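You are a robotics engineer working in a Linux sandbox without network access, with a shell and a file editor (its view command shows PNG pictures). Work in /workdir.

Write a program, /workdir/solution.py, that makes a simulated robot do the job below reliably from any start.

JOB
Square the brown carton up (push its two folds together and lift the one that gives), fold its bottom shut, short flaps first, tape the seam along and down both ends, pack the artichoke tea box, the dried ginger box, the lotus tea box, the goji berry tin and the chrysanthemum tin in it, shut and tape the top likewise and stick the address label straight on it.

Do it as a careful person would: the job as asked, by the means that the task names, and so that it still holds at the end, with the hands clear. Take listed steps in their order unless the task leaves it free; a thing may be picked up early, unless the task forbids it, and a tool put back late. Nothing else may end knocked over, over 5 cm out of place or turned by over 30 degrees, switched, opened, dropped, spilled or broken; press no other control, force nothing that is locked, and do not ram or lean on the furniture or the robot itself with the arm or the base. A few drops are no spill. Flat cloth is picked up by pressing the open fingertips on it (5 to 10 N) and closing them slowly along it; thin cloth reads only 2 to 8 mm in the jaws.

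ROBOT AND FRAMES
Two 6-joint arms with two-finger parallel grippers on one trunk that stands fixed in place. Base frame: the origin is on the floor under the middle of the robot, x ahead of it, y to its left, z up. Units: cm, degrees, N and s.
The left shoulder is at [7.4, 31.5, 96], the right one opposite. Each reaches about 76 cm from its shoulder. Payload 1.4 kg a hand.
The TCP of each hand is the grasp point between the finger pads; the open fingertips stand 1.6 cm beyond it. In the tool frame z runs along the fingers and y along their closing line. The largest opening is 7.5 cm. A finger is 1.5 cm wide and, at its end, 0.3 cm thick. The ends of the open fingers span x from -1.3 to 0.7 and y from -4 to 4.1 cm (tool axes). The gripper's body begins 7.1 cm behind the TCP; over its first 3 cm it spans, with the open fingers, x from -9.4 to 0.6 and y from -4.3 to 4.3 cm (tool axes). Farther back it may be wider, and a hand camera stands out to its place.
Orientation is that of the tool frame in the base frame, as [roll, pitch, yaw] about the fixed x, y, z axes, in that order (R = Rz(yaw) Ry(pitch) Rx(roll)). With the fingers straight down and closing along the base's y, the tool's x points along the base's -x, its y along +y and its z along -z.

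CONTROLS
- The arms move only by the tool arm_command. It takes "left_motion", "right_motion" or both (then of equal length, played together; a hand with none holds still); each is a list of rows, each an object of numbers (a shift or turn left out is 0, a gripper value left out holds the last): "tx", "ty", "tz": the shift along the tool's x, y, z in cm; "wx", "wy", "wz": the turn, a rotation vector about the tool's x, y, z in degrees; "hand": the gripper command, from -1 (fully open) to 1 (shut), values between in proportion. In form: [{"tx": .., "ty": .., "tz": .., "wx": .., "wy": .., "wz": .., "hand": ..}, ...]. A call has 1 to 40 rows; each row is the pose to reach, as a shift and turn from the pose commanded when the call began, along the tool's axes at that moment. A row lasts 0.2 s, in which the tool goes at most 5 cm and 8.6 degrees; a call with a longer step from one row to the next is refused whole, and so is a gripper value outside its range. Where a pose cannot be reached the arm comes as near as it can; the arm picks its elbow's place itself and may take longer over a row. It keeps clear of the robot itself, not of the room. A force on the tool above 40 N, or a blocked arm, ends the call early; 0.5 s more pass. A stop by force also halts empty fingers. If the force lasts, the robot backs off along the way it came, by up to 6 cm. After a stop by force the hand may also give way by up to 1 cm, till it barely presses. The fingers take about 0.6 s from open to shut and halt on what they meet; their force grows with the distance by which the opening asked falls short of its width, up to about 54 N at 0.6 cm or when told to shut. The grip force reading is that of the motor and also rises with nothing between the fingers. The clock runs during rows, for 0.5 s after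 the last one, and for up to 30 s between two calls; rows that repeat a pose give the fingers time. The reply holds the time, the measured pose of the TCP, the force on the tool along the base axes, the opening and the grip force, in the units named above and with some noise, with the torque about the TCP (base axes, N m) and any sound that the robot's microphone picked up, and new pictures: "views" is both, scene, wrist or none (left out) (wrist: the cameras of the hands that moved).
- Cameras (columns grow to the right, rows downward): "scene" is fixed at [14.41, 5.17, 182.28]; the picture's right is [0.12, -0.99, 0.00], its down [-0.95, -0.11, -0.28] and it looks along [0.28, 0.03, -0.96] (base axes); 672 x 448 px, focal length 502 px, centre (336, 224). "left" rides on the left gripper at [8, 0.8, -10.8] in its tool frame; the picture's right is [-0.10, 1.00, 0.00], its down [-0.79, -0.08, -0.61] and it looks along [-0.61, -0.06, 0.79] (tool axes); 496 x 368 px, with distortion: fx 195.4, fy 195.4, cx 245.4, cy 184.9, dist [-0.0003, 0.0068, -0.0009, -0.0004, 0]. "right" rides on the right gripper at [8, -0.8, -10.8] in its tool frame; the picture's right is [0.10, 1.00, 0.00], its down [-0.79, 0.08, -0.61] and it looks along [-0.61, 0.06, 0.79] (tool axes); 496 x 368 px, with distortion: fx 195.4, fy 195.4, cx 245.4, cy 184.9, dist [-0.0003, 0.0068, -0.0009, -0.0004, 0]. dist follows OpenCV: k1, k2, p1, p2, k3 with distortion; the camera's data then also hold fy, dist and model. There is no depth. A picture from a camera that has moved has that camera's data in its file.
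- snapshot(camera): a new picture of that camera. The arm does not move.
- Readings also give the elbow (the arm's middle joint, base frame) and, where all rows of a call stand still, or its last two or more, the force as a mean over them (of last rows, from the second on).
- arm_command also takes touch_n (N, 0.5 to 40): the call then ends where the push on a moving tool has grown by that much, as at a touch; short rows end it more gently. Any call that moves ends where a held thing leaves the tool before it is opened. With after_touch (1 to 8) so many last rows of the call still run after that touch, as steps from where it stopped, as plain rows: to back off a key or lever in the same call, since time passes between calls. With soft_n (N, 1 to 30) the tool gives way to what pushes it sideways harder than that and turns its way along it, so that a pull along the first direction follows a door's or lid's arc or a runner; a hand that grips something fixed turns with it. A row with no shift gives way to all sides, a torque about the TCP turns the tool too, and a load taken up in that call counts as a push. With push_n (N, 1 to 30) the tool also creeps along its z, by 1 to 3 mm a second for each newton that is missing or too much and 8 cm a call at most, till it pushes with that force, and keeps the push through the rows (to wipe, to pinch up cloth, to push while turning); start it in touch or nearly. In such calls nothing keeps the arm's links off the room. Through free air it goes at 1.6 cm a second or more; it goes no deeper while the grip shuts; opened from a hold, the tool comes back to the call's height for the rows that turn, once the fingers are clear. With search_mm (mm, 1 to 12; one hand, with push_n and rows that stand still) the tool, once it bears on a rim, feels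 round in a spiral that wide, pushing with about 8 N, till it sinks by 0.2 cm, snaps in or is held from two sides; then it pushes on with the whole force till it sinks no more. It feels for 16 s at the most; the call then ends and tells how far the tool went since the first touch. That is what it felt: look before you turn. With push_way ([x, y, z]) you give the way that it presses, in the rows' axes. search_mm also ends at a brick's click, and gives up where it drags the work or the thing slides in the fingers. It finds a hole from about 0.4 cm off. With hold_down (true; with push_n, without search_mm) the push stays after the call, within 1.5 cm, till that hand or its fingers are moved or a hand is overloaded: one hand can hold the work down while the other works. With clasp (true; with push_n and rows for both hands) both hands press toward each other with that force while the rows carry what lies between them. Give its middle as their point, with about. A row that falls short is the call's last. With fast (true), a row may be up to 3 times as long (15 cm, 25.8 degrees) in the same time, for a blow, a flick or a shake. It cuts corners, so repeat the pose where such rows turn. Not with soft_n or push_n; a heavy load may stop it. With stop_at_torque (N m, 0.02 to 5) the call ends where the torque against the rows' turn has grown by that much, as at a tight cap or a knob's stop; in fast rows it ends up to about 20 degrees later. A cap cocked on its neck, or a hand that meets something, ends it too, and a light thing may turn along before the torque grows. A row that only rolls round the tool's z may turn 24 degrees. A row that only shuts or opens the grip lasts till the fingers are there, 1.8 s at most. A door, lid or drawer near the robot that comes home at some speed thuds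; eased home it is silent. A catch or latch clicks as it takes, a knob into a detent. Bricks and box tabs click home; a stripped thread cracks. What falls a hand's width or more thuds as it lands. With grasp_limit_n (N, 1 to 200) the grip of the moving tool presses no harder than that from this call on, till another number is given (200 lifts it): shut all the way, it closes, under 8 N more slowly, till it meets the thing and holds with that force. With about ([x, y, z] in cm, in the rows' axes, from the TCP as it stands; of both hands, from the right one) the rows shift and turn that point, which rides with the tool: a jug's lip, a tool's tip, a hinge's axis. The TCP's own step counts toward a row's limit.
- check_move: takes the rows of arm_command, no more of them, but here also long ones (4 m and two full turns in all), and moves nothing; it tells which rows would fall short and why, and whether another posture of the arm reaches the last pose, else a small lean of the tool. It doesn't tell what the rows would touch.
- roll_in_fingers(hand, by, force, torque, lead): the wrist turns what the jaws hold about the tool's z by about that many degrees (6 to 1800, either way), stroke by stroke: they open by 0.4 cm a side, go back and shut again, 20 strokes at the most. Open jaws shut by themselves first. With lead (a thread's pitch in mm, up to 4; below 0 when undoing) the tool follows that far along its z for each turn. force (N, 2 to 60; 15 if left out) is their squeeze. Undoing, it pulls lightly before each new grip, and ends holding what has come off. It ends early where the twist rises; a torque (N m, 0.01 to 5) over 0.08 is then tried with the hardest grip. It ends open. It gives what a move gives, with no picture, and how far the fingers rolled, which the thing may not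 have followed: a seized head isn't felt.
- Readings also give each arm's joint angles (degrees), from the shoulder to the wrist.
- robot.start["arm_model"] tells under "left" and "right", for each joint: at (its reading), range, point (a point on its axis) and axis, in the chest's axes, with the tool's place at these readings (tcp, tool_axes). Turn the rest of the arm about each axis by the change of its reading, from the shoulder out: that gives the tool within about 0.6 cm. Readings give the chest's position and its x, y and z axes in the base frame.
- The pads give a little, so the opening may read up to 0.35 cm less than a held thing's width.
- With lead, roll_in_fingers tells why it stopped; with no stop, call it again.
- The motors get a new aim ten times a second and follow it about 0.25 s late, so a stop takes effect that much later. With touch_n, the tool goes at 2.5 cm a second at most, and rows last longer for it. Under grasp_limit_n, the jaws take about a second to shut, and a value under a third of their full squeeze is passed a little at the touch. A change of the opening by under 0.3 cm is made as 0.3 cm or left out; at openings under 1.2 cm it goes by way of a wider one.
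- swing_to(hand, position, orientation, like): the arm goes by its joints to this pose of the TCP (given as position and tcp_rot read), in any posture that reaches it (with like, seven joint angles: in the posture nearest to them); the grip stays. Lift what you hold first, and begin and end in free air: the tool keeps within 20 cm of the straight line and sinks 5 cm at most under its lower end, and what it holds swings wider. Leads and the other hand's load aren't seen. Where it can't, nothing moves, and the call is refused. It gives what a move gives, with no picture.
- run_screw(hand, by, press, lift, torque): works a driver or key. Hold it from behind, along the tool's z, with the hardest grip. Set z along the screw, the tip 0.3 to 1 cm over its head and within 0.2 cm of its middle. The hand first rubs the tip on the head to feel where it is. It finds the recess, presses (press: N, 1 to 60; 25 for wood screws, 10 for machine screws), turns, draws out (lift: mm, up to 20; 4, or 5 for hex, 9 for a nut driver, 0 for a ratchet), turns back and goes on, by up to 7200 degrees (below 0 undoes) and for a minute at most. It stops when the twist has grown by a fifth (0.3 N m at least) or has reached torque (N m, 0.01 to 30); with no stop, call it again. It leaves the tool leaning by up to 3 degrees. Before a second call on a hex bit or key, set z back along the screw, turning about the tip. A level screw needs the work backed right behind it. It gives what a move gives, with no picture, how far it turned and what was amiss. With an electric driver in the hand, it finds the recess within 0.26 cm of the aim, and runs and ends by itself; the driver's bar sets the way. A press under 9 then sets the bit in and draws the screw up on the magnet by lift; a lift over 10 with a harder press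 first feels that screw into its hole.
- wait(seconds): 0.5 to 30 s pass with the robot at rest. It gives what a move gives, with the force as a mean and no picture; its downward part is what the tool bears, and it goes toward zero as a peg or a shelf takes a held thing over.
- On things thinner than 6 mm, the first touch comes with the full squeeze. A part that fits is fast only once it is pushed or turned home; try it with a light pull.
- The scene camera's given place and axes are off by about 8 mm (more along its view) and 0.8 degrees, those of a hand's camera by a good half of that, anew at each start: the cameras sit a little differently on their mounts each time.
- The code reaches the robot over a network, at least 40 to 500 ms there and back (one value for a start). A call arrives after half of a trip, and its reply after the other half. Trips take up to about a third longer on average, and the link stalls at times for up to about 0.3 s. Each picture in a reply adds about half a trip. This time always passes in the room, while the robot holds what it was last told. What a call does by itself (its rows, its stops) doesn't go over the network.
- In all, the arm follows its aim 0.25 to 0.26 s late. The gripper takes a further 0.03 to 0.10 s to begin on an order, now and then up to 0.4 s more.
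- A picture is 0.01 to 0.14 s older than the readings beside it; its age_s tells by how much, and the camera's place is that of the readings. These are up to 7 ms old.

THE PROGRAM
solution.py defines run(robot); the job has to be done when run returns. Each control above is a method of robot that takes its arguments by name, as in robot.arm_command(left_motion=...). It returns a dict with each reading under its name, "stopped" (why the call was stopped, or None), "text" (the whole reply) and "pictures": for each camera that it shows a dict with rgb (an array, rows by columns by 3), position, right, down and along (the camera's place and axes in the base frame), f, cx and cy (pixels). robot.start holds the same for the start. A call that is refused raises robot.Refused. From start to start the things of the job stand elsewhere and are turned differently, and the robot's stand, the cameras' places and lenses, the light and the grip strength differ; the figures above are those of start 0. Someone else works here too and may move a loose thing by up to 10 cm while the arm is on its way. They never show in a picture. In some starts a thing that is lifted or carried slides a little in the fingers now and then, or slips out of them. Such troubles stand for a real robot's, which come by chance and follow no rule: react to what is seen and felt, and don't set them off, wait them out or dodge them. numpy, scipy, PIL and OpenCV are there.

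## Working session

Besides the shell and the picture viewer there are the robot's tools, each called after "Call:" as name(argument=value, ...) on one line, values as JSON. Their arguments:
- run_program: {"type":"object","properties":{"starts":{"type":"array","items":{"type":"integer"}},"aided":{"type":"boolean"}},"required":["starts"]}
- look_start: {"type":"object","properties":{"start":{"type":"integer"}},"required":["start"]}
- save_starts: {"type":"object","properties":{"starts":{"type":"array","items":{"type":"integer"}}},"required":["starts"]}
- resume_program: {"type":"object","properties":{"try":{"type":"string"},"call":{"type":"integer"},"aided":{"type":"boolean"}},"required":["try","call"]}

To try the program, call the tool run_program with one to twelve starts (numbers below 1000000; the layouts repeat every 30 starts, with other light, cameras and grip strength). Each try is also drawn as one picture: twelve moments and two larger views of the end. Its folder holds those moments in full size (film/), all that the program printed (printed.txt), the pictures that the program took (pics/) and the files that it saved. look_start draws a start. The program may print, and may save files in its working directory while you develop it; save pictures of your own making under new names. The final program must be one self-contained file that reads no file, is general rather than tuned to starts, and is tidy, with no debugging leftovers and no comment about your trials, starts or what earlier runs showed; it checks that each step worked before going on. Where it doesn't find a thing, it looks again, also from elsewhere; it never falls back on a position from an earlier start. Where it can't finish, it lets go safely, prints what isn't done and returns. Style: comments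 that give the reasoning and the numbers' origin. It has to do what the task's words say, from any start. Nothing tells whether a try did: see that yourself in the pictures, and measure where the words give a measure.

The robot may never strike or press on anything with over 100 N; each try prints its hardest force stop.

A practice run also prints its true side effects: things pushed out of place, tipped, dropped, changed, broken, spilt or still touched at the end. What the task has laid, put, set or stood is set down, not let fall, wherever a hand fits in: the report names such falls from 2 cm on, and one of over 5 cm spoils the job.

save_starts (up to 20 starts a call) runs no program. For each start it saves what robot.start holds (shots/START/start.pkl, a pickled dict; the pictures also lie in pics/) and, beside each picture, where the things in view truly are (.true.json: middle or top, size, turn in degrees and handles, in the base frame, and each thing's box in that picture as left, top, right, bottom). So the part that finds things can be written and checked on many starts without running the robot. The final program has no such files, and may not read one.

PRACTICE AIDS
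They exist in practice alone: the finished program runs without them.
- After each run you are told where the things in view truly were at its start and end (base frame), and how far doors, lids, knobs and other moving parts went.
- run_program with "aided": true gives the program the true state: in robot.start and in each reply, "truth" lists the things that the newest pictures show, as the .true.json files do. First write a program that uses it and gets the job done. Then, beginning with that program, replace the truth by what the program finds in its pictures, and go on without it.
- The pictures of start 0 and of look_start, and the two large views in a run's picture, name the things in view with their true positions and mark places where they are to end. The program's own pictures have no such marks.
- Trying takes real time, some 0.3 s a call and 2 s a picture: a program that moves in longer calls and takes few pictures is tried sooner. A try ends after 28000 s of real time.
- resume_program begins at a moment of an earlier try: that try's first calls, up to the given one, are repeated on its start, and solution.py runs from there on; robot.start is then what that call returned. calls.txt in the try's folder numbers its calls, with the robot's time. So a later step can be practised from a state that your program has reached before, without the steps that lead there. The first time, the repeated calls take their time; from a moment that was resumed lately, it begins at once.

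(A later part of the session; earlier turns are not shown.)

```bash
cd /workdir && ls && wc -l src/*.py && cat mk.sh && cat tmp/r.py
```

```text
__pycache__
exp
fk.sh
lg.sh
mk.sh
old
pics
runs
shots
solution.py
src
start0
tmp
   113 src/a_geom.py
   115 src/b_arm.py
   220 src/c_move.py
   154 src/d_things.py
   373 src/e_fit.py
   187 src/e_see.py
    64 src/e_truth.py
   160 src/f_poses.py
   762 src/g_job.py
    56 src/z_dev.py
  2204 total
#!/bin/bash
# mk.sh [extra files]: development build
cd /workdir; cat src/a_geom.py src/b_arm.py src/c_move.py src/d_things.py src/e_see.py src/e_fit.py src/e_truth.py src/f_poses.py src/g_job.py "$@" src/z_dev.py > ${OUT:-solution.py}
RESUME = {'n': 120, 'cmd': {'left': [[41.36325341055164, -1.0557080196500053, 118.86532221720658], [[-0.124823086087557, 0.7538242738991425, 0.6451109681752509], [-0.08123445466068151, 0.6402484792085343, -0.7638604900419572], [-0.9888478955610717, -0.14775266140273152, -0.018681287237494265]]], 'right': [[26.251060245062888, -12.521770367964853, 85.59420153333407], [[-0.6292652071104414, -0.6447598175798661, 0.4339470898100726], [-0.5352499797976912, 0.7643614212688857, 0.35952618375075174], [-0.5635004509730434, -0.00603285257456522, -0.8260937273959834]]]}, 'load': {'left': [[0.0, 0.0, 4.9], [3.1280714367035554, -0.6999999999999997, -0.463863220011417]], 'right': None}, 'start': {'arm_model': {'left': {'at': [-44.12, 3.01, 0.0, 100.0, 76.2, 90.3, -44.1], 'range': [[-148.0, 173.0], [-88.0, 118.0], [0.0, 0.0], [2.0, 175.0], [-88.0, 88.0], [2.0, 178.0], [-118.0, 118.0]], 'point': [[6.0, 30.0, -4.09], [7.44, 31.39, 0.0], [7.44, 31.39, 0.0], [8.43, 32.35, 26.36], [26.54, 49.91, 26.7], [29.45, 52.74, 19.35], [26.63, 50.03, 15.77]], 'axis': [[0.0, 0.0, -1.0], [-0.6961, 0.7179, 0.0], [0.0, 0.0, 0.0], [-0.6961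, 0.7179, 0.0], [-0.6961, 0.7179, 0.0], [0.7178, 0.6961, 0.014], [-0.0064, -0.0134, 0.9999]], 'slides': [False, False, False, False, False, False, False], 'tcp': [22.32, 50.21, 2.64], 'tool_axes': [[-1.0, -0.0003, -0.0064], [-0.0004, 0.9999, 0.0134], [0.0064, 0.0134, -0.9999]]}, 'right': {'at': [-22.37, 5.8, 0.0, 96.41, 77.6, 91.07, -22.19], 'range': [[-148.0, 173.0], [-88.0, 118.0], [0.0, 0.0], [2.0, 175.0], [-88.0, 88.0], [2.0, 178.0], [-118.0, 118.0]], 'point': [[6.0, -30.0, -4.09], [7.85, -30.76, 0.0], [7.85, -30.76, 0.0], [10.32, -31.77, 26.27], [33.63, -41.37, 26.95], [37.31, -42.88, 19.56], [33.64, -41.45, 16.02]], 'axis': [[0.0, 0.0, 1.0], [0.3805, 0.9248, 0.0], [0.0, 0.0, 0.0], [0.3805, 0.9248, 0.0], [0.3805, 0.9248, 0.0], [-0.9248, 0.3805, -0.0032], [-0.0041, -0.0185, -0.9998]], 'slides': [False, False, False, False, False, False, False], 'tcp': [29.19, -41.67, 2.94], 'tool_axes': [[-1.0, 0.0032, 0.0041], [0.0031, 0.9998, -0.0185], [-0.0041, -0.0185, -0.9998]]}}, 'chest position': [-0.01, -0.01, 96.01]}}
```

```bash
cd /workdir && cat src/g_job.py
```

```text
# ---------------------------------------------------------------- the job

REST = dict(left=Pose([27, 36, 102], tool(-35, 25)), right=Pose([27, -36, 102], tool(35, 25)))
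LOOKOUTS = [REST, dict(left=Pose([22, 48, 104], tool(-45, 25)), right=Pose([22, -48, 104], tool(45, 25))),
            dict(left=Pose([34, 30, 104], tool(0, 15)), right=Pose([34, -24, 104], tool(0, 25)))]
SHUT = dict(left=0, right=0)
ATTEMPTS = 5


class Job:
    """Each step starts from what was last seen, so that it can be taken up again after a mishap."""

    def __init__(self, robot):
        self.world = World()
        self.arms = Arms(robot, self.world.obstacles)
        self.eyes = Eyes(robot, self.arms, self.world)
        self.homes = {}  # where each thing was picked up
        self.grips = {}  #D
        self.packed = []
        self.maybe = []  # the other states that the carton may be in if a step goes wrong
        self.flaps_held = False

    @property
    def carton(self):
        return self.world.carton

    def steps(self):
        return [('finding the things', self.survey),
                ('squaring the carton', self.square),
                ('standing it bottom up', self.stand_bottom_up),
                ('folding the bottom shut', self.fold_shut),
                ('taping the bottom', self.tape),
                ('laying it on its side', self.lay_down),
                ('standing it upright', self.stand_upright),
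                ('packing', self.pack),
                ('folding the top shut', self.fold_shut),
                ('taping the top', self.tape),
                ('sticking the label on', self.label)]

    def attempt(self, step):
        for tries in range(ATTEMPTS):
            try:
                if tries:
                    self.let_go()
                    self.take_stock()
                step()
                self.maybe = []
                return
            except Trouble as trouble:
                note('TROUBLE', trouble); film(self)  #D
                if tries == ATTEMPTS - 1:
                    raise

    # ------------------------------------------------------------ looking

    def survey(self):
        for poses in LOOKOUTS:
            self.arms.travel(SHUT, **poses)
            before = self.eyes.save()
            missing = self.eyes.survey()
            note('missing', missing)  #D
            if not missing:
                for name in ('carton', *LOOSE): show_look(self, name)  #D
                return
            self.eyes.restore(before)
        raise Trouble('cannot find the ' + ', '.join(missing))

    def take_stock(self):
        if self.carton:
            for poses in LOOKOUTS:
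                self.arms.travel(SHUT, **poses)
                found = self.eyes.look_at_carton(others=self.maybe, scan=() if self.carton.lying else OUT)
                show_look(self, 'carton')  #D
                if found:
                    return
            raise Trouble('cannot find the carton')

    def see(self, *cameras, **doubts):
        found = self.eyes.look_at_carton(*cameras, **doubts)
        show_look(self, 'carton')  #D
        if not found:
            raise Trouble('the carton is not as expected')

    def approach(self, opening=None, scan=(), **goals):
        """Go to poses near the carton and look at it from there."""
        place = self.carton.place
        self.arms.travel(opening, **goals)
        self.see(scan=scan)
        far, round_ = place.gap(self.carton.place)
        if far > 3 or round_ > 12:
            raise Trouble('the carton has moved')

    def reach_for(self, name, side, opening, choose_grip, back):
        """Bring the open hand near a thing, again if that has been moved meanwhile. Gives the grip, in the thing's axes."""
        for _ in range(4):
            place, grip = self.world.places[name], choose_grip()
            self.arms.travel({side: opening}, **{side: place @ (grip + back)})
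            found = self.eyes.look_at(name, 'scene', side)
            show_look(self, name)  #D
            if not found:
                self.seek(name)
            elif (place @ grip).gap(self.world.places[name] @ grip)[0] < 2 and place.gap(self.world.places[name])[1] < 12 + 180 * (name in TINS):
                return grip
        raise Trouble('the %s does not stay in place' % name)

    def seek(self, name):
        for poses in LOOKOUTS:
            self.arms.travel(**poses)
            found = self.eyes.look_at(name, *CAMERAS, within=200)
            show_look(self, name)  #D
            if found:
                return
        raise Trouble('cannot find the ' + name)

    def viewpoint(self, side, point, normal):
        """A comfortable pose from which a hand's camera looks squarely at a point, past its fingers."""
        arms, mount = self.arms, self.eyes.mount[side]
        poses, merits = [], []
        for _ in range(500):
            way = unit(normal + 0.5 * Z + arms.dice.normal(0, 0.4, 3))
            eye = point + arms.dice.uniform(17, 28) * way
            R = tool(heading(point - eye) + arms.dice.uniform(-45, 45), arms.dice.uniform(0, 55), arms.dice.uniform(-15, 15))
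            pose = Pose(eye - R @ mount.p, R)
            across, down, ahead = (pose @ mount).inv() @ point
            if abs(across) < 0.9 * ahead and -0.65 * ahead < down < 0.5 * abs(across) - 0.2 * ahead:
                poses.append(pose)
                merits.append(way @ normal - pose.gap(arms.goal[side])[0] / 150)
        eases = arms.ease(side, poses, self.world.obstacles(), hand_balls(arms.width(side)))
        note('place view ease %.1f' % eases[int(np.argmax(np.minimum(eases, 3) + merits))])  #D
        return poses[int(np.argmax(np.minimum(eases, 3) + merits))]

    # ------------------------------------------------------------ holding and letting go

    def hold(self, name, side, grip, balls):
        place, home = self.world.places[name], self.homes.get(name)
        if not home or home.gap(place)[0] > 3:
            self.homes[name] = place
        self.grips[name] = grip  #D
        self.world.places[name], self.world.holder[name] = grip.inv(), side
        self.eyes.doubt(name, SLIDE, anew=True)
        self.arms.held[side] = np.c_[grip.inv() @ balls[:, :3], balls[:, 3]]

    def release(self, name, place):
        side = self.world.holder.pop(name)
        self.world.places[name] = place
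        self.eyes.doubt(name, on_table(1, 8 * (name not in TINS), 0.3 * (name in GOODS)), anew=True)
        self.arms.load[side], self.arms.held[side] = None, np.zeros((0, 4))

    def check_held(self, name):
        if self.arms.width(self.world.holder[name]) < GRIPPED[name] - 1:
            self.release(name, self.homes[name])
            raise Trouble('the %s has slipped out' % name)

    def put_back(self, name):
        arms, side = self.arms, self.world.holder[name]
        home = self.homes[name] @ self.world.places[name].inv()
        arms.travel(**{side: home + 8 * Z})
        arms.try_move(**{side: [home + 2.5 * Z, home]}, speed=7)
        self.release(name, self.homes[name])
        arms.try_move(**{side: home}, speed=4)
        arms.grip(side, min(GRIPPED[name] + 2.6, 7.5), grasp_limit_n=200)
        arms.try_move(**{side: home + 9 * Z}, speed=12)

    def let_go(self):
        """Draw both hands back from whatever they touch, and put back what they hold."""
        arms, holder = self.arms, self.world.holder
        self.flaps_held = False
        for side in SIDES:
            pose = arms.pose(side)
            if side not in holder.values() and 0.1 < arms.width(side) < 1:
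                arms.try_move(**{side: pose}, opening={side: 2}, rest=2)
            if pose.gap(REST[side])[0] > 5:
                pose = pose @ Pose(-3.5 * Z * (side not in holder.values()))
                arms.try_move(**{side: [pose + 0.5 * Z, pose + 6 * Z]}, speed=8)
        for name in list(holder):
            self.check_held(name)
            self.put_back(name)
        arms.travel(SHUT, **REST)

    # ------------------------------------------------------------ where to work

    def ease(self, hands, shapes=(), hold=(), without=()):
        """How comfortable each of some plans is, in cm: the least gap between the room and the hands'
        poses, the carton's shapes or (on the table) the points in hold. hands: (side, balls, poses of each plan)."""
        blocks = self.world.room(without)
        eases = [self.arms.ease(side, [p for plan in plans for p in plan], blocks, balls).reshape(len(plans), -1).min(1)
                 for side, balls, plans in hands]
        if len(shapes):
            eases += [block.gap(np.array(shapes)) for block in blocks]
        if len(hold):
            eases.append(self.world.from_edge(np.array(hold)).min(1))
        return np.min(eases, axis=0)

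    def best_place(self, ease, guess, spread=(3, 3, 5), pull=0.03):
        """A random search, ever finer, for a place that is comfortable (3 cm is plenty) and near the guess."""
        guess = best = vec(*guess.p[:2], yaw_of(guess))
        for scale, count in ((2, 100), (1, 40), (0.6, 30), (0.35, 30), (0.2, 20)):
            tries = np.vstack([best, best + self.arms.dice.normal(0, scale, (count, 3)) * spread])
            eases = np.minimum(ease([spot(*t) for t in tries]), 3)
            pick = np.argmax(eases - pull * np.linalg.norm((tries - guess) * [1, 1, 0.4], axis=1))
            best = tries[pick]
        note('place', f1(best), 'ease %.1f' % eases[pick])  #D
        return spot(*best), eases[pick]

    def ease_at(self, places, hands, shape, hold=(), without=()):
        """The same for work whose poses, shape and footing are given in the axes of its place."""
        return self.ease([(side, balls, [[place @ p for p in poses] for place in places]) for side, balls, poses in hands],
                         [np.c_[place @ shape[:, :3], shape[:, 3]] for place in places],
                         [place @ np.array(hold) for place in places] if len(hold) else (), without)

    # ------------------------------------------------------------ squaring

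    def ease_to_square(self, floors):
        return np.max([self.ease_to_push(floors, pitch) for pitch in (12, 26)], axis=0)

    def ease_to_push(self, floors, pitch):
        right = [at_right_fold(RIGHT_FOLD - Y * (shear == FLAT), shear, pitch=pitch) for shear in (FLAT, 20, 45, 90)]
        hands = [('left', hand_balls(0), [at_left_fold(LEFT_FOLD + Y)]), ('right', hand_balls(SPACER), right)]
        shape = Carton(Pose(-WIDE / 2 * Y)).points()
        return self.ease_at(floors, hands, shape, [LEFT_FOLD - 2 * X, RIGHT_FOLD - 2 * X])

    def ease_to_overbend(self, floors):
        edge = Pose((HIGH / 2 + FLAP) * X)
        hands = [('left', hand_balls(0), [at_left_fold(LEFT_FOLD + Y)]),
                 ('right', hand_balls(SPACER), [at_right_fold(RIGHT_FOLD, shear) for shear in (90, 135)]),
                 ('right', hand_balls(5), [edge @ lifting(0, 0, along, 30, HIGH + FLAP) for along in (4.3, 10.5)])]
        shape = np.vstack([Carton(Pose(-WIDE / 2 * cos(shear) * Y), shear=shear).points() for shear in (90, 135)])
        return self.ease_at(floors, hands, shape, [LEFT_FOLD - 4 * X, -LEFT_FOLD - 4 * X])

    def square(self):
        for force in (17, 22, 27):
            if self.carton.shear < 8:
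                self.drag_into_place()
            if abs(self.carton.shear - 90) > 12:
                self.push_folds(force)
            if abs(self.carton.shear - 90) < 12:
                return
        raise Trouble('the carton does not stay square')

    def drag_into_place(self):
        """The hands need room beside both folds."""
        arms = self.arms
        goal, best = self.best_place(self.ease_to_square, self.carton.floor.toward(spot(41, -1, 0), 0.5))
        for _ in range(4):
            floor = self.carton.floor
            if self.ease_to_square([floor])[0] > min(0.6 * best, best - 0.3, 1.5):
                return
            self.approach(SHUT, **{s: dragging(floor, s, 7) for s in SIDES})
            floor = self.carton.floor
            way = self.drag_way(floor, goal)
            arms.try_move(**{s: [dragging(floor, s, 2), dragging(floor, s, -0.6)] for s in SIDES}, speed=10)
            pressed = {s: [dragging(floor, s).pushing(-4.5 * Z)] for s in SIDES}
            for place in way:
                for s in SIDES:
                    pose = dragging(place, s)
                    slide = pose.p - pressed[s][-1].p
                    pressed[s].append(pose.pushing(2.4 * slide / max(norm(slide), 0.3) - 4.5 * Z))
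            arms.try_move(**pressed, speed=8, spin=15)
            arms.move(**{s: [Pose(arms.pose(s).p, arms.goal[s].R) + up * Z for up in (0, 7)] for s in SIDES})
            self.carton.place = goal @ Pose(-WIDE / 2 * Y)
            self.see()

    def drag_way(self, start, goal):
        """Straight, or round a corner if the flat carton would brush something."""
        shape, ways = Carton(Pose(-WIDE / 2 * Y)).points(), []
        for along_x, along_y, turned in ((0.5, 0.5, 0.5), (1, 0, 0), (1, 0, 1), (0, 1, 0), (0, 1, 1), (0, 0, 1)):
            via = Pose(start.p + (goal.p - start.p) * [along_x, along_y, 0], start.toward(goal, turned).R)
            ways.append([start.toward(via, 0.5), via, via.toward(goal, 0.5), goal])
        eases = [min(self.ease_at(way, [], shape).min(), 1.5) for way in ways]
        return ways[int(np.argmax(eases))]

    def push_folds(self, force):
        """Push the folds together and lift the right one; then bend the walls past square, as they spring back."""
        arms, floor, start = self.arms, self.carton.floor, self.carton.shear if self.carton.shear > 8 else FLAT
        pitch = max((12, 19, 26), key=lambda pitch: min(self.ease_to_push([floor], pitch)[0], 2))
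        note('pitch', pitch, '%.1f' % self.ease_to_push([floor], pitch)[0])  #D

        def both(left, right, shear, push, down=0):
            return dict(left=floor @ at_left_fold(left, push, 2), right=floor @ at_right_fold(right, shear, push, down, pitch))

        def beside(left, right, *ups):
            return dict(left=[floor @ at_left_fold(left + Y + up * Z) for up in ups],
                        right=[floor @ at_right_fold(right - Y + up * Z, start, pitch=pitch) for up in ups])

        def tips_at():
            return [floor.inv() @ arms.tip(side) for side in SIDES]

        def back_off():
            arms.move(**beside(left, right, 0.5, 7), speed=10)
            self.see(others=self.maybe)

        left, right = LEFT_FOLD, RIGHT_FOLD
        self.approach(dict(left=0, right=SPACER), **{s: poses[0] for s, poses in beside(left, right, 6).items()})
        floor = self.carton.floor
        self.maybe = [Carton(floor @ Pose(-WIDE / 2 * cos(shear) * Y), shear=shear) for shear in (FLAT, 15, 30, 50, 70, 90)]
        if start == FLAT:  # the folds are 3 mm thin, so the fingertips take their height from the table
            arms.try_move(**beside(left, right, 2, -0.9), speed=4)
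            left, right = (vec(*fold[:2], tip[2]) for fold, tip in zip((left, right), tips_at()))
< truncated lines 301-506 >
...     rim = self.carton.rim
            arms.try_move(left=[rim @ holding_short(4), rim @ holding_short(0, 2.5)], speed=7)
            self.pinch('right', 'near')
            self.roll('right', 'near', 40)
            film(self)  #D
            arms.move(left=[rim @ holding_short(2), rim @ holding_short(7)], speed=12)
            self.turn_down('near', force)
        else:
            self.approach(dict(left=0, right=BOTH), left=self.carton.rim @ holding_near(12), right=self.carton.rim @ pressing('near', self.flap('near')) + 5 * Z)
            rim = self.carton.rim
        force = self.press_home('near', force)
        arms.move(left=[rim @ holding_near(5), rim @ holding_near(1.5)], opening=dict(left=0), speed=12)
        arms.try_move(left=[rim @ holding_near(), rim @ holding_near(0, force + 1)], speed=5)
        far = self.flap('far')
        arms.move(right=[rim @ pressing('near'), rim @ pressing('near') + 9 * Z,
                         rim @ (rolling('far', far, 5) if far < 36 else pressing('far', far) + 4 * Z)], opening=dict(right=4 if far < 36 else BOTH), speed=12)
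        self.carton.set_flaps(90, 'left', 'right', 'near')
        self.see(scan=['near'])
        if self.flap('near') < 72:
            raise Trouble('the near flap has come up again')
        if far < 36:
            self.pinch('right', 'far')
            self.turn_down('far', force)
        self.press_home('far', force)
        arms.try_move(left=[rim @ holding_near(), rim @ holding_near(8)], right=self.carton.rim @ pressing('far', 90, 11), speed=8)
        self.carton.set_flaps(90, *OUT)
        self.see(scan=['near', 'far'])
        if min(self.flap('near'), self.flap('far')) < 72:
            raise Trouble('the long flaps are not held down')
        self.carton.set_flaps(90, *OUT)
        self.flaps_held = True

    def turn_down(self, wall, force):
        """The hand cannot turn all the way with a pinched flap. From 60 degrees on a push no longer shoves
        the carton, so there it opens and turns back, which brings the inner finger out from under the flap."""
        self.roll('right', wall, 60, 0.8 * force)
        for angle, hand, opening in ((60, 32, 1.8), (66, 0, BOTH)):
            self.arms.try_move(right=self.carton.rim @ rolling(wall, angle, 0, -force * flap_normal(wall, angle), hand, opening), opening=dict(right=opening))
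        self.carton.set_flaps(66, wall)
        film(self); show(self, 'unrolled')  #D

    def press_home(self, wall, force):
        """Gives the force that it took."""
        start = self.flap(wall)
        way = [(angle, np.interp(angle, (46, 66), (0.3, 1))) for angle in np.linspace(start, 90, 4)]
        for _ in range(3):
            self.arms.try_move(right=[self.carton.rim @ pressing(wall, angle, share * force) for angle, share in way], speed=6)
            lag, way = self.lag('right', Z), way[-1:]
            show(self, wall + '90', '%.1f' % force)  #D
            if lag < 0.4:
                break
            force = min(force + 0.8 + 1.3 * lag, 11)
        if abs(lag) > 1.2:  # it jams, or the finger has slipped off
            raise Trouble('the %s flap does not go down' % wall)
        return force

    # ------------------------------------------------------------ taping

    def take_gun(self):
        arms = self.arms
        grasp = self.reach_for('tape gun', 'left', 5, lambda: GUN_GRIP, 9 * Z)
        grasp = self.world.places['tape gun'] @ grasp
        arms.move(left=[grasp + 4 * Z, grasp], speed=8)
        if abs(arms.grip('left', 0, grasp_limit_n=200) - GRIPPED['tape gun']) > 0.5:
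            arms.grip('left', 5)
            raise Trouble('the tape gun is not between the fingers')
        self.hold('tape gun', 'left', GUN_GRIP, GUN_BALLS)
        arms.load['left'] = GUN_WEIGHT * Z, GUN_GRIP.inv() @ GUN_BALANCE
        self.eyes.doubt('left arm', (0, 0.7, 0.7, 0.7, 0.3, 0.3))  # the load bends the arm beyond what the motors feel
        arms.move(left=grasp + 9 * Z, speed=10)

    def with_gun(self, y, z, lean, onward=0, down=0):
        """The left hand's pose for a place of the roller, however the gun sits in the fingers."""
        gun = self.world.places['tape gun']
        return self.carton.rim @ (gun_over(y, z, lean) @ gun.inv()).pushing((0, onward, -down), gun.p)

    def roller(self):
        return self.carton.rim.inv() @ self.eyes.place('tape gun').p

    def check_gun(self):
        self.check_held('tape gun')
        found = self.eyes.look_at_held('tape gun', *CAMERAS)
        show_look(self, 'tape gun')  #D
        far, round_ = (self.world.places['tape gun'] @ GUN_GRIP).gap(Pose())
        if not found or far > 3 or round_ > 15:
            raise Trouble('the tape gun has slid in the fingers')

    def tape(self):
        """A short piece holds the flaps, so that the right hand can get out of the way of the whole strip."""
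        if not self.flaps_held and min(self.flap('near'), self.flap('far')) < 72:
            self.fold_shut()
        if self.flaps_held or not self.check_tape():
            self.take_gun()
            if self.flaps_held:
                self.tack()
            self.lay_strip()
            self.put_back('tape gun')
            if not self.check_tape():
                raise Trouble('the tape does not cover the seam and both ends')

    def touch_down(self, y):
        """Gives how much lower the roller is than the joints tell."""
        self.arms.try_move(left=[self.with_gun(y, TOP + 2.2, 15), self.with_gun(y, TOP + 0.2, 15), self.with_gun(y, TOP + 0.5, 15, 0, 5)], speed=4, rest=2)
        show(self, 'tack', f1(self.roller()))  #D
        return float(np.clip(self.roller()[2] - TOP, -1, 2))

    def tack(self):
        arms, gun = self.arms, self.with_gun
        self.approach(left=gun(2, TOP + 4.5, 15))
        self.check_gun()
        top = TOP + self.touch_down(2)
        arms.try_move(left=[gun(9, top, 18, 1, 5), gun(9.4, top + 1, 18)], speed=4)
        arms.move(left=gun(9.4, top + 13, 20), speed=8)  # the tape tears on the blade once 12 cm hang free
        arms.move(right=[self.carton.rim @ pressing('far') + up * Z for up in (0, 5)], speed=5)
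        self.flaps_held = False
        self.see(scan=['near', 'far'])
        if min(self.flap('near'), self.flap('far')) < 72:
            raise Trouble('the tape does not hold the flaps')
        self.carton.set_flaps(90, *OUT)

    def lay_strip(self):
        arms, gun = self.arms, self.with_gun
        y, z, lean, _, _ = TAPE_RIGHT[0]
        self.approach(dict(right=0), left=gun(4, TOP + 6, 12), right=self.carton.rim @ bracing(up=4))
        self.check_gun()
        rim = self.carton.rim
        arms.try_move(right=[rim @ bracing(up=1), rim @ bracing(up=-0.3), rim @ bracing(force=10)], speed=5)
        arms.move(left=[gun(y - 1.5, TOP + 3, lean), gun(y - 1.7, z, lean)], speed=12)
        film(self); show(self, 'before', f1(self.roller()))  #D
        arms.try_move(left=[gun(y, z, lean), gun(*TAPE_RIGHT[0])], speed=3, rest=2)
        show(self, 'wall', f1(self.roller()))  #D
        shift = vec(np.clip(self.roller()[1] - y, -1, 1), 0, 0, 0, 0)

        def roll_along(stations):
            arms.try_move(left=[gun(*(station + shift)) for station in stations], speed=4, spin=25)
            film(self); show(self, 'tape', f1(self.roller()))  #D
            self.check_held('tape gun')

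        roll_along(TAPE_RIGHT[1:] + TAPE_TOP[:2])
        shift[1] = np.clip(self.roller()[2] - TOP, -1, 1.5)
        roll_along(TAPE_TOP[2:4])
        arms.try_move(right=[rim @ bracing(), rim @ bracing(up=1.5), rim @ bracing(0, 1.5), rim @ bracing(0, -0.3), rim @ bracing(0, force=10)], speed=8)
        roll_along(TAPE_TOP[4:] + TAPE_LEFT)
        y, z, lean, _, _ = TAPE_LEFT[-1] + shift
        arms.move(left=[gun(y + 2.5, z, lean), gun(y + 3, z + 6, 40), gun(y + 2, z + 14, 25)], speed=8)
        arms.move(right=[rim @ bracing(0), rim @ bracing(0, 5)], speed=8)

    def check_tape(self):
        """Each hand looks at its end wall, and the scene camera at the top."""
        rim = self.carton.rim
        ends = {s: (rim @ (OUT[s] * (LONG / 2 + CARD) - 2 * Z), rim.R @ OUT[s]) for s in SIDES}
        self.approach(SHUT, ['near', 'far'], **{s: self.viewpoint(s, *ends[s]) for s in SIDES})
        if min(self.flap('near'), self.flap('far')) < 72:
            return False
        self.carton.set_flaps(90, *OUT)
        rim = self.carton.rim
        parts = [([(x, y, CARD / 2) for x in (-0.8, 0.8) for y in range(-10, 11, 2)], Z)]
        parts += [([OUT[s] * (LONG / 2 + CARD) + [x, 0, -z] for x in (-0.6, 0.6) for z in (1, 2, 3)], OUT[s]) for s in SIDES]
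        likes = [self.eyes.shows('orange', rim @ np.array(points, float), rim.R @ normal) for points, normal in parts]
        note('tape', *[''.join('?' if v != v else '%d' % min(9, v * 10) for v in like) for like in likes])  #D
        return all((like < 0.3).mean() < 0.15 for like in likes)

    # ------------------------------------------------------------ packing

    def pack(self):
        shoulder = self.arms.chain['left'].points[0]
        while len(self.packed) < len(GOODS):
            name = min((name for name in GOODS if name not in self.packed), key=lambda name: norm(self.world.places[name].p - shoulder))
            self.put_in(name, SLOTS['box' if GOODS[name] is BOX else 'tin'][sum(GOODS[other] is GOODS[name] for other in self.packed)])
        for name in GOODS:  # from here on they are hidden
            del self.world.places[name]

    def grasp_for(self, name, pitch):
        """Across a box or a tin, from the easiest side. Out of reach, the hand leans toward it."""
        pose, size = self.world.places[name], GOODS[name]
        ways = [(yaw, lean) for yaw in ((0, 180) if size is BOX else range(0, 360, 15)) for lean in range(-30, 31, 5)]
        grasps = [Pose(GRIP_UP * Z, turn(yaw * Z) @ turn(lean * X) @ tool(0, pitch)) for yaw, lean in ways]
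        poses = [pose @ grasp + up * Z for grasp in grasps for up in (0, 7)]
        blocks = self.world.room(without=[name]) + list(self.carton.plates().values())
        eases = self.arms.ease('left', poses, blocks, hand_balls(size[1] + 1.6)).reshape(-1, 2).min(1)
        pick = int(np.argmax(np.minimum(eases, 1) - 0.02 * np.abs(ways)[:, 1]))
        note('grasp', name, ways[pick], 'ease %.1f' % eases[pick])  #D
        return grasps[pick]

    def put_in(self, name, slot):
        arms, world, width = self.arms, self.world, GRIPPED[name]
        arms.travel(right=REST['right'])
        grip = self.reach_for(name, 'left', 7.2, lambda: self.grasp_for(name, slot[2]), 7 * Z)
        grasp = world.places[name] @ grip
        arms.move(left=[grasp + 3.5 * Z, grasp], speed=7, rest=1)
        if abs(arms.grip('left', 0, grasp_limit_n=12) - width) > 0.7:
            arms.grip('left', 7.2, grasp_limit_n=200)
            raise Trouble('the %s is not between the fingers' % name)
        show(self, 'grip', name)  #D
        self.hold(name, 'left', grip, beads(*np.outer((-1, 1), X) * (GOODS[name][0] - width) / 2, 2.9, 2))
        arms.move(left=grasp + 7 * Z, speed=10)
        self.approach(left=self.carton.rim @ packing(slot, OVER_FLAPS))
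        self.check_held(name)
        rim = self.carton.rim
        arms.try_move(left=[rim @ packing(slot, up) for up in (OVER_FLAPS - 1, 11, 5)], speed=10)
        film(self); show(self, 'in', name)  #D
        arms.try_move(left=rim @ packing(slot, -0.4), speed=5, rest=1)
        show(self, 'set', name)  #D
        self.release(name, rim @ Pose([slot[0], slot[1], FLOOR + BOX[2] / 2], turn(90 * Z)))
        arms.grip('left', width + 0.7, grasp_limit_n=200)
        arms.try_move(left=[rim @ packing(slot, up) for up in (5, 11, OVER_FLAPS)], speed=12)
        self.packed.append(name)
        self.eyes.look_at(name, 'scene', 'left', within=5); show_look(self, name); show(self, 'out', name)  #D

    # ------------------------------------------------------------ the label

    def grip_for_label(self):
        blocks = self.world.room(without=['address label', 'label feeder']) + list(self.carton.plates().values())
        poses = [self.world.places['address label'] @ (grip + shift) for grip in LABEL_GRIPS for shift in (0 * X, -4 * X, 8 * Z - 4 * X)]
        eases = self.arms.ease('right', poses, blocks, hand_balls(3)).reshape(-1, 3).min(1)
        note('grasp label', int(np.argmax(np.minimum(eases, 1.5))), 'ease %.1f' % eases.max())  #D
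        return LABEL_GRIPS[int(np.argmax(np.minimum(eases, 1.5)))]

    def take_label(self):
        """Gives the hand's pose in the label's axes."""
        arms = self.arms
        arms.travel(left=REST['left'])
        grip = self.reach_for('address label', 'right', 3, self.grip_for_label, -4.5 * X)
        label = self.world.places['address label']
        arms.move(right=[label @ (grip - 3 * X), label @ grip], speed=5)
        arms.grip('right', 0)
        film(self); show(self, 'label', 'address label')  #D
        arms.try_move(right=[label @ (grip + shift) for shift in ((-1.5, 0, 1.5), (-3, 0, 5), (-4, 0, 9))], speed=5)
        self.hold('address label', 'right', grip, np.vstack([beads((-4, y, 0), (4.5, y, 0), 2, 3) for y in (-2, 2)]))
        film(self, 'scene', 'right'); show(self, 'peeled', 'address label')  #D
        return grip

    def label(self):
        """The label clings to the lower finger, so the left hand holds it down while that one draws out."""
        arms = self.arms
        grip = self.take_label()
        self.approach(dict(left=0), left=self.carton.rim @ smoothing(9, 0, 7), right=self.carton.rim @ labelling(grip, 10))
        rim = self.carton.rim
        show(self, 'over', 'address label')  #D
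        for up in (6, 4, 2, 0):
            arms.try_move(right=rim @ labelling(grip, up), speed=5)
            film(self, 'scene', 'left'); show(self, 'down', 'address label')  #D
        arms.try_move(left=[rim @ smoothing(3, 0, 3), rim @ smoothing(3, 0), rim @ smoothing(3, 0, 0, 6)], speed=6, rest=2)
        show(self, 'held', 'address label')  #D
        arms.try_move(right=rim @ labelling(grip, 0.5), opening=dict(right=1.2), rest=2)
        arms.try_move(right=[rim @ Pose(shift) @ labelling(grip, 0.5) for shift in ((0, -3, 0.2), (0, -6, 1.5), (0, -8, 6))], speed=4)
        self.release('address label', rim @ LABEL_PLACE)
        film(self, 'scene', 'left', 'right'); show(self, 'free', 'address label')  #D
        arms.travel(right=REST['right'])
        for across, way in ((0, (3, -5)), (2.4, (0, 5)), (2.4, (0, -5)), (-2.4, (0, 5)), (-2.4, (0, -5))):
            first, last = way
            arms.try_move(left=[rim @ smoothing(first, across, 1.5 * bool(across)), rim @ smoothing(first, across, 0, 5), rim @ smoothing(last, across, 0, 5),
                                rim @ smoothing(last, across, 1.5)], speed=6)
        show(self, 'smoothed', 'address label')  #D
        arms.move(left=rim @ smoothing(0, 0, 8))
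        arms.travel(**REST)
        film(self, 'scene', 'left', 'right')  #D
```

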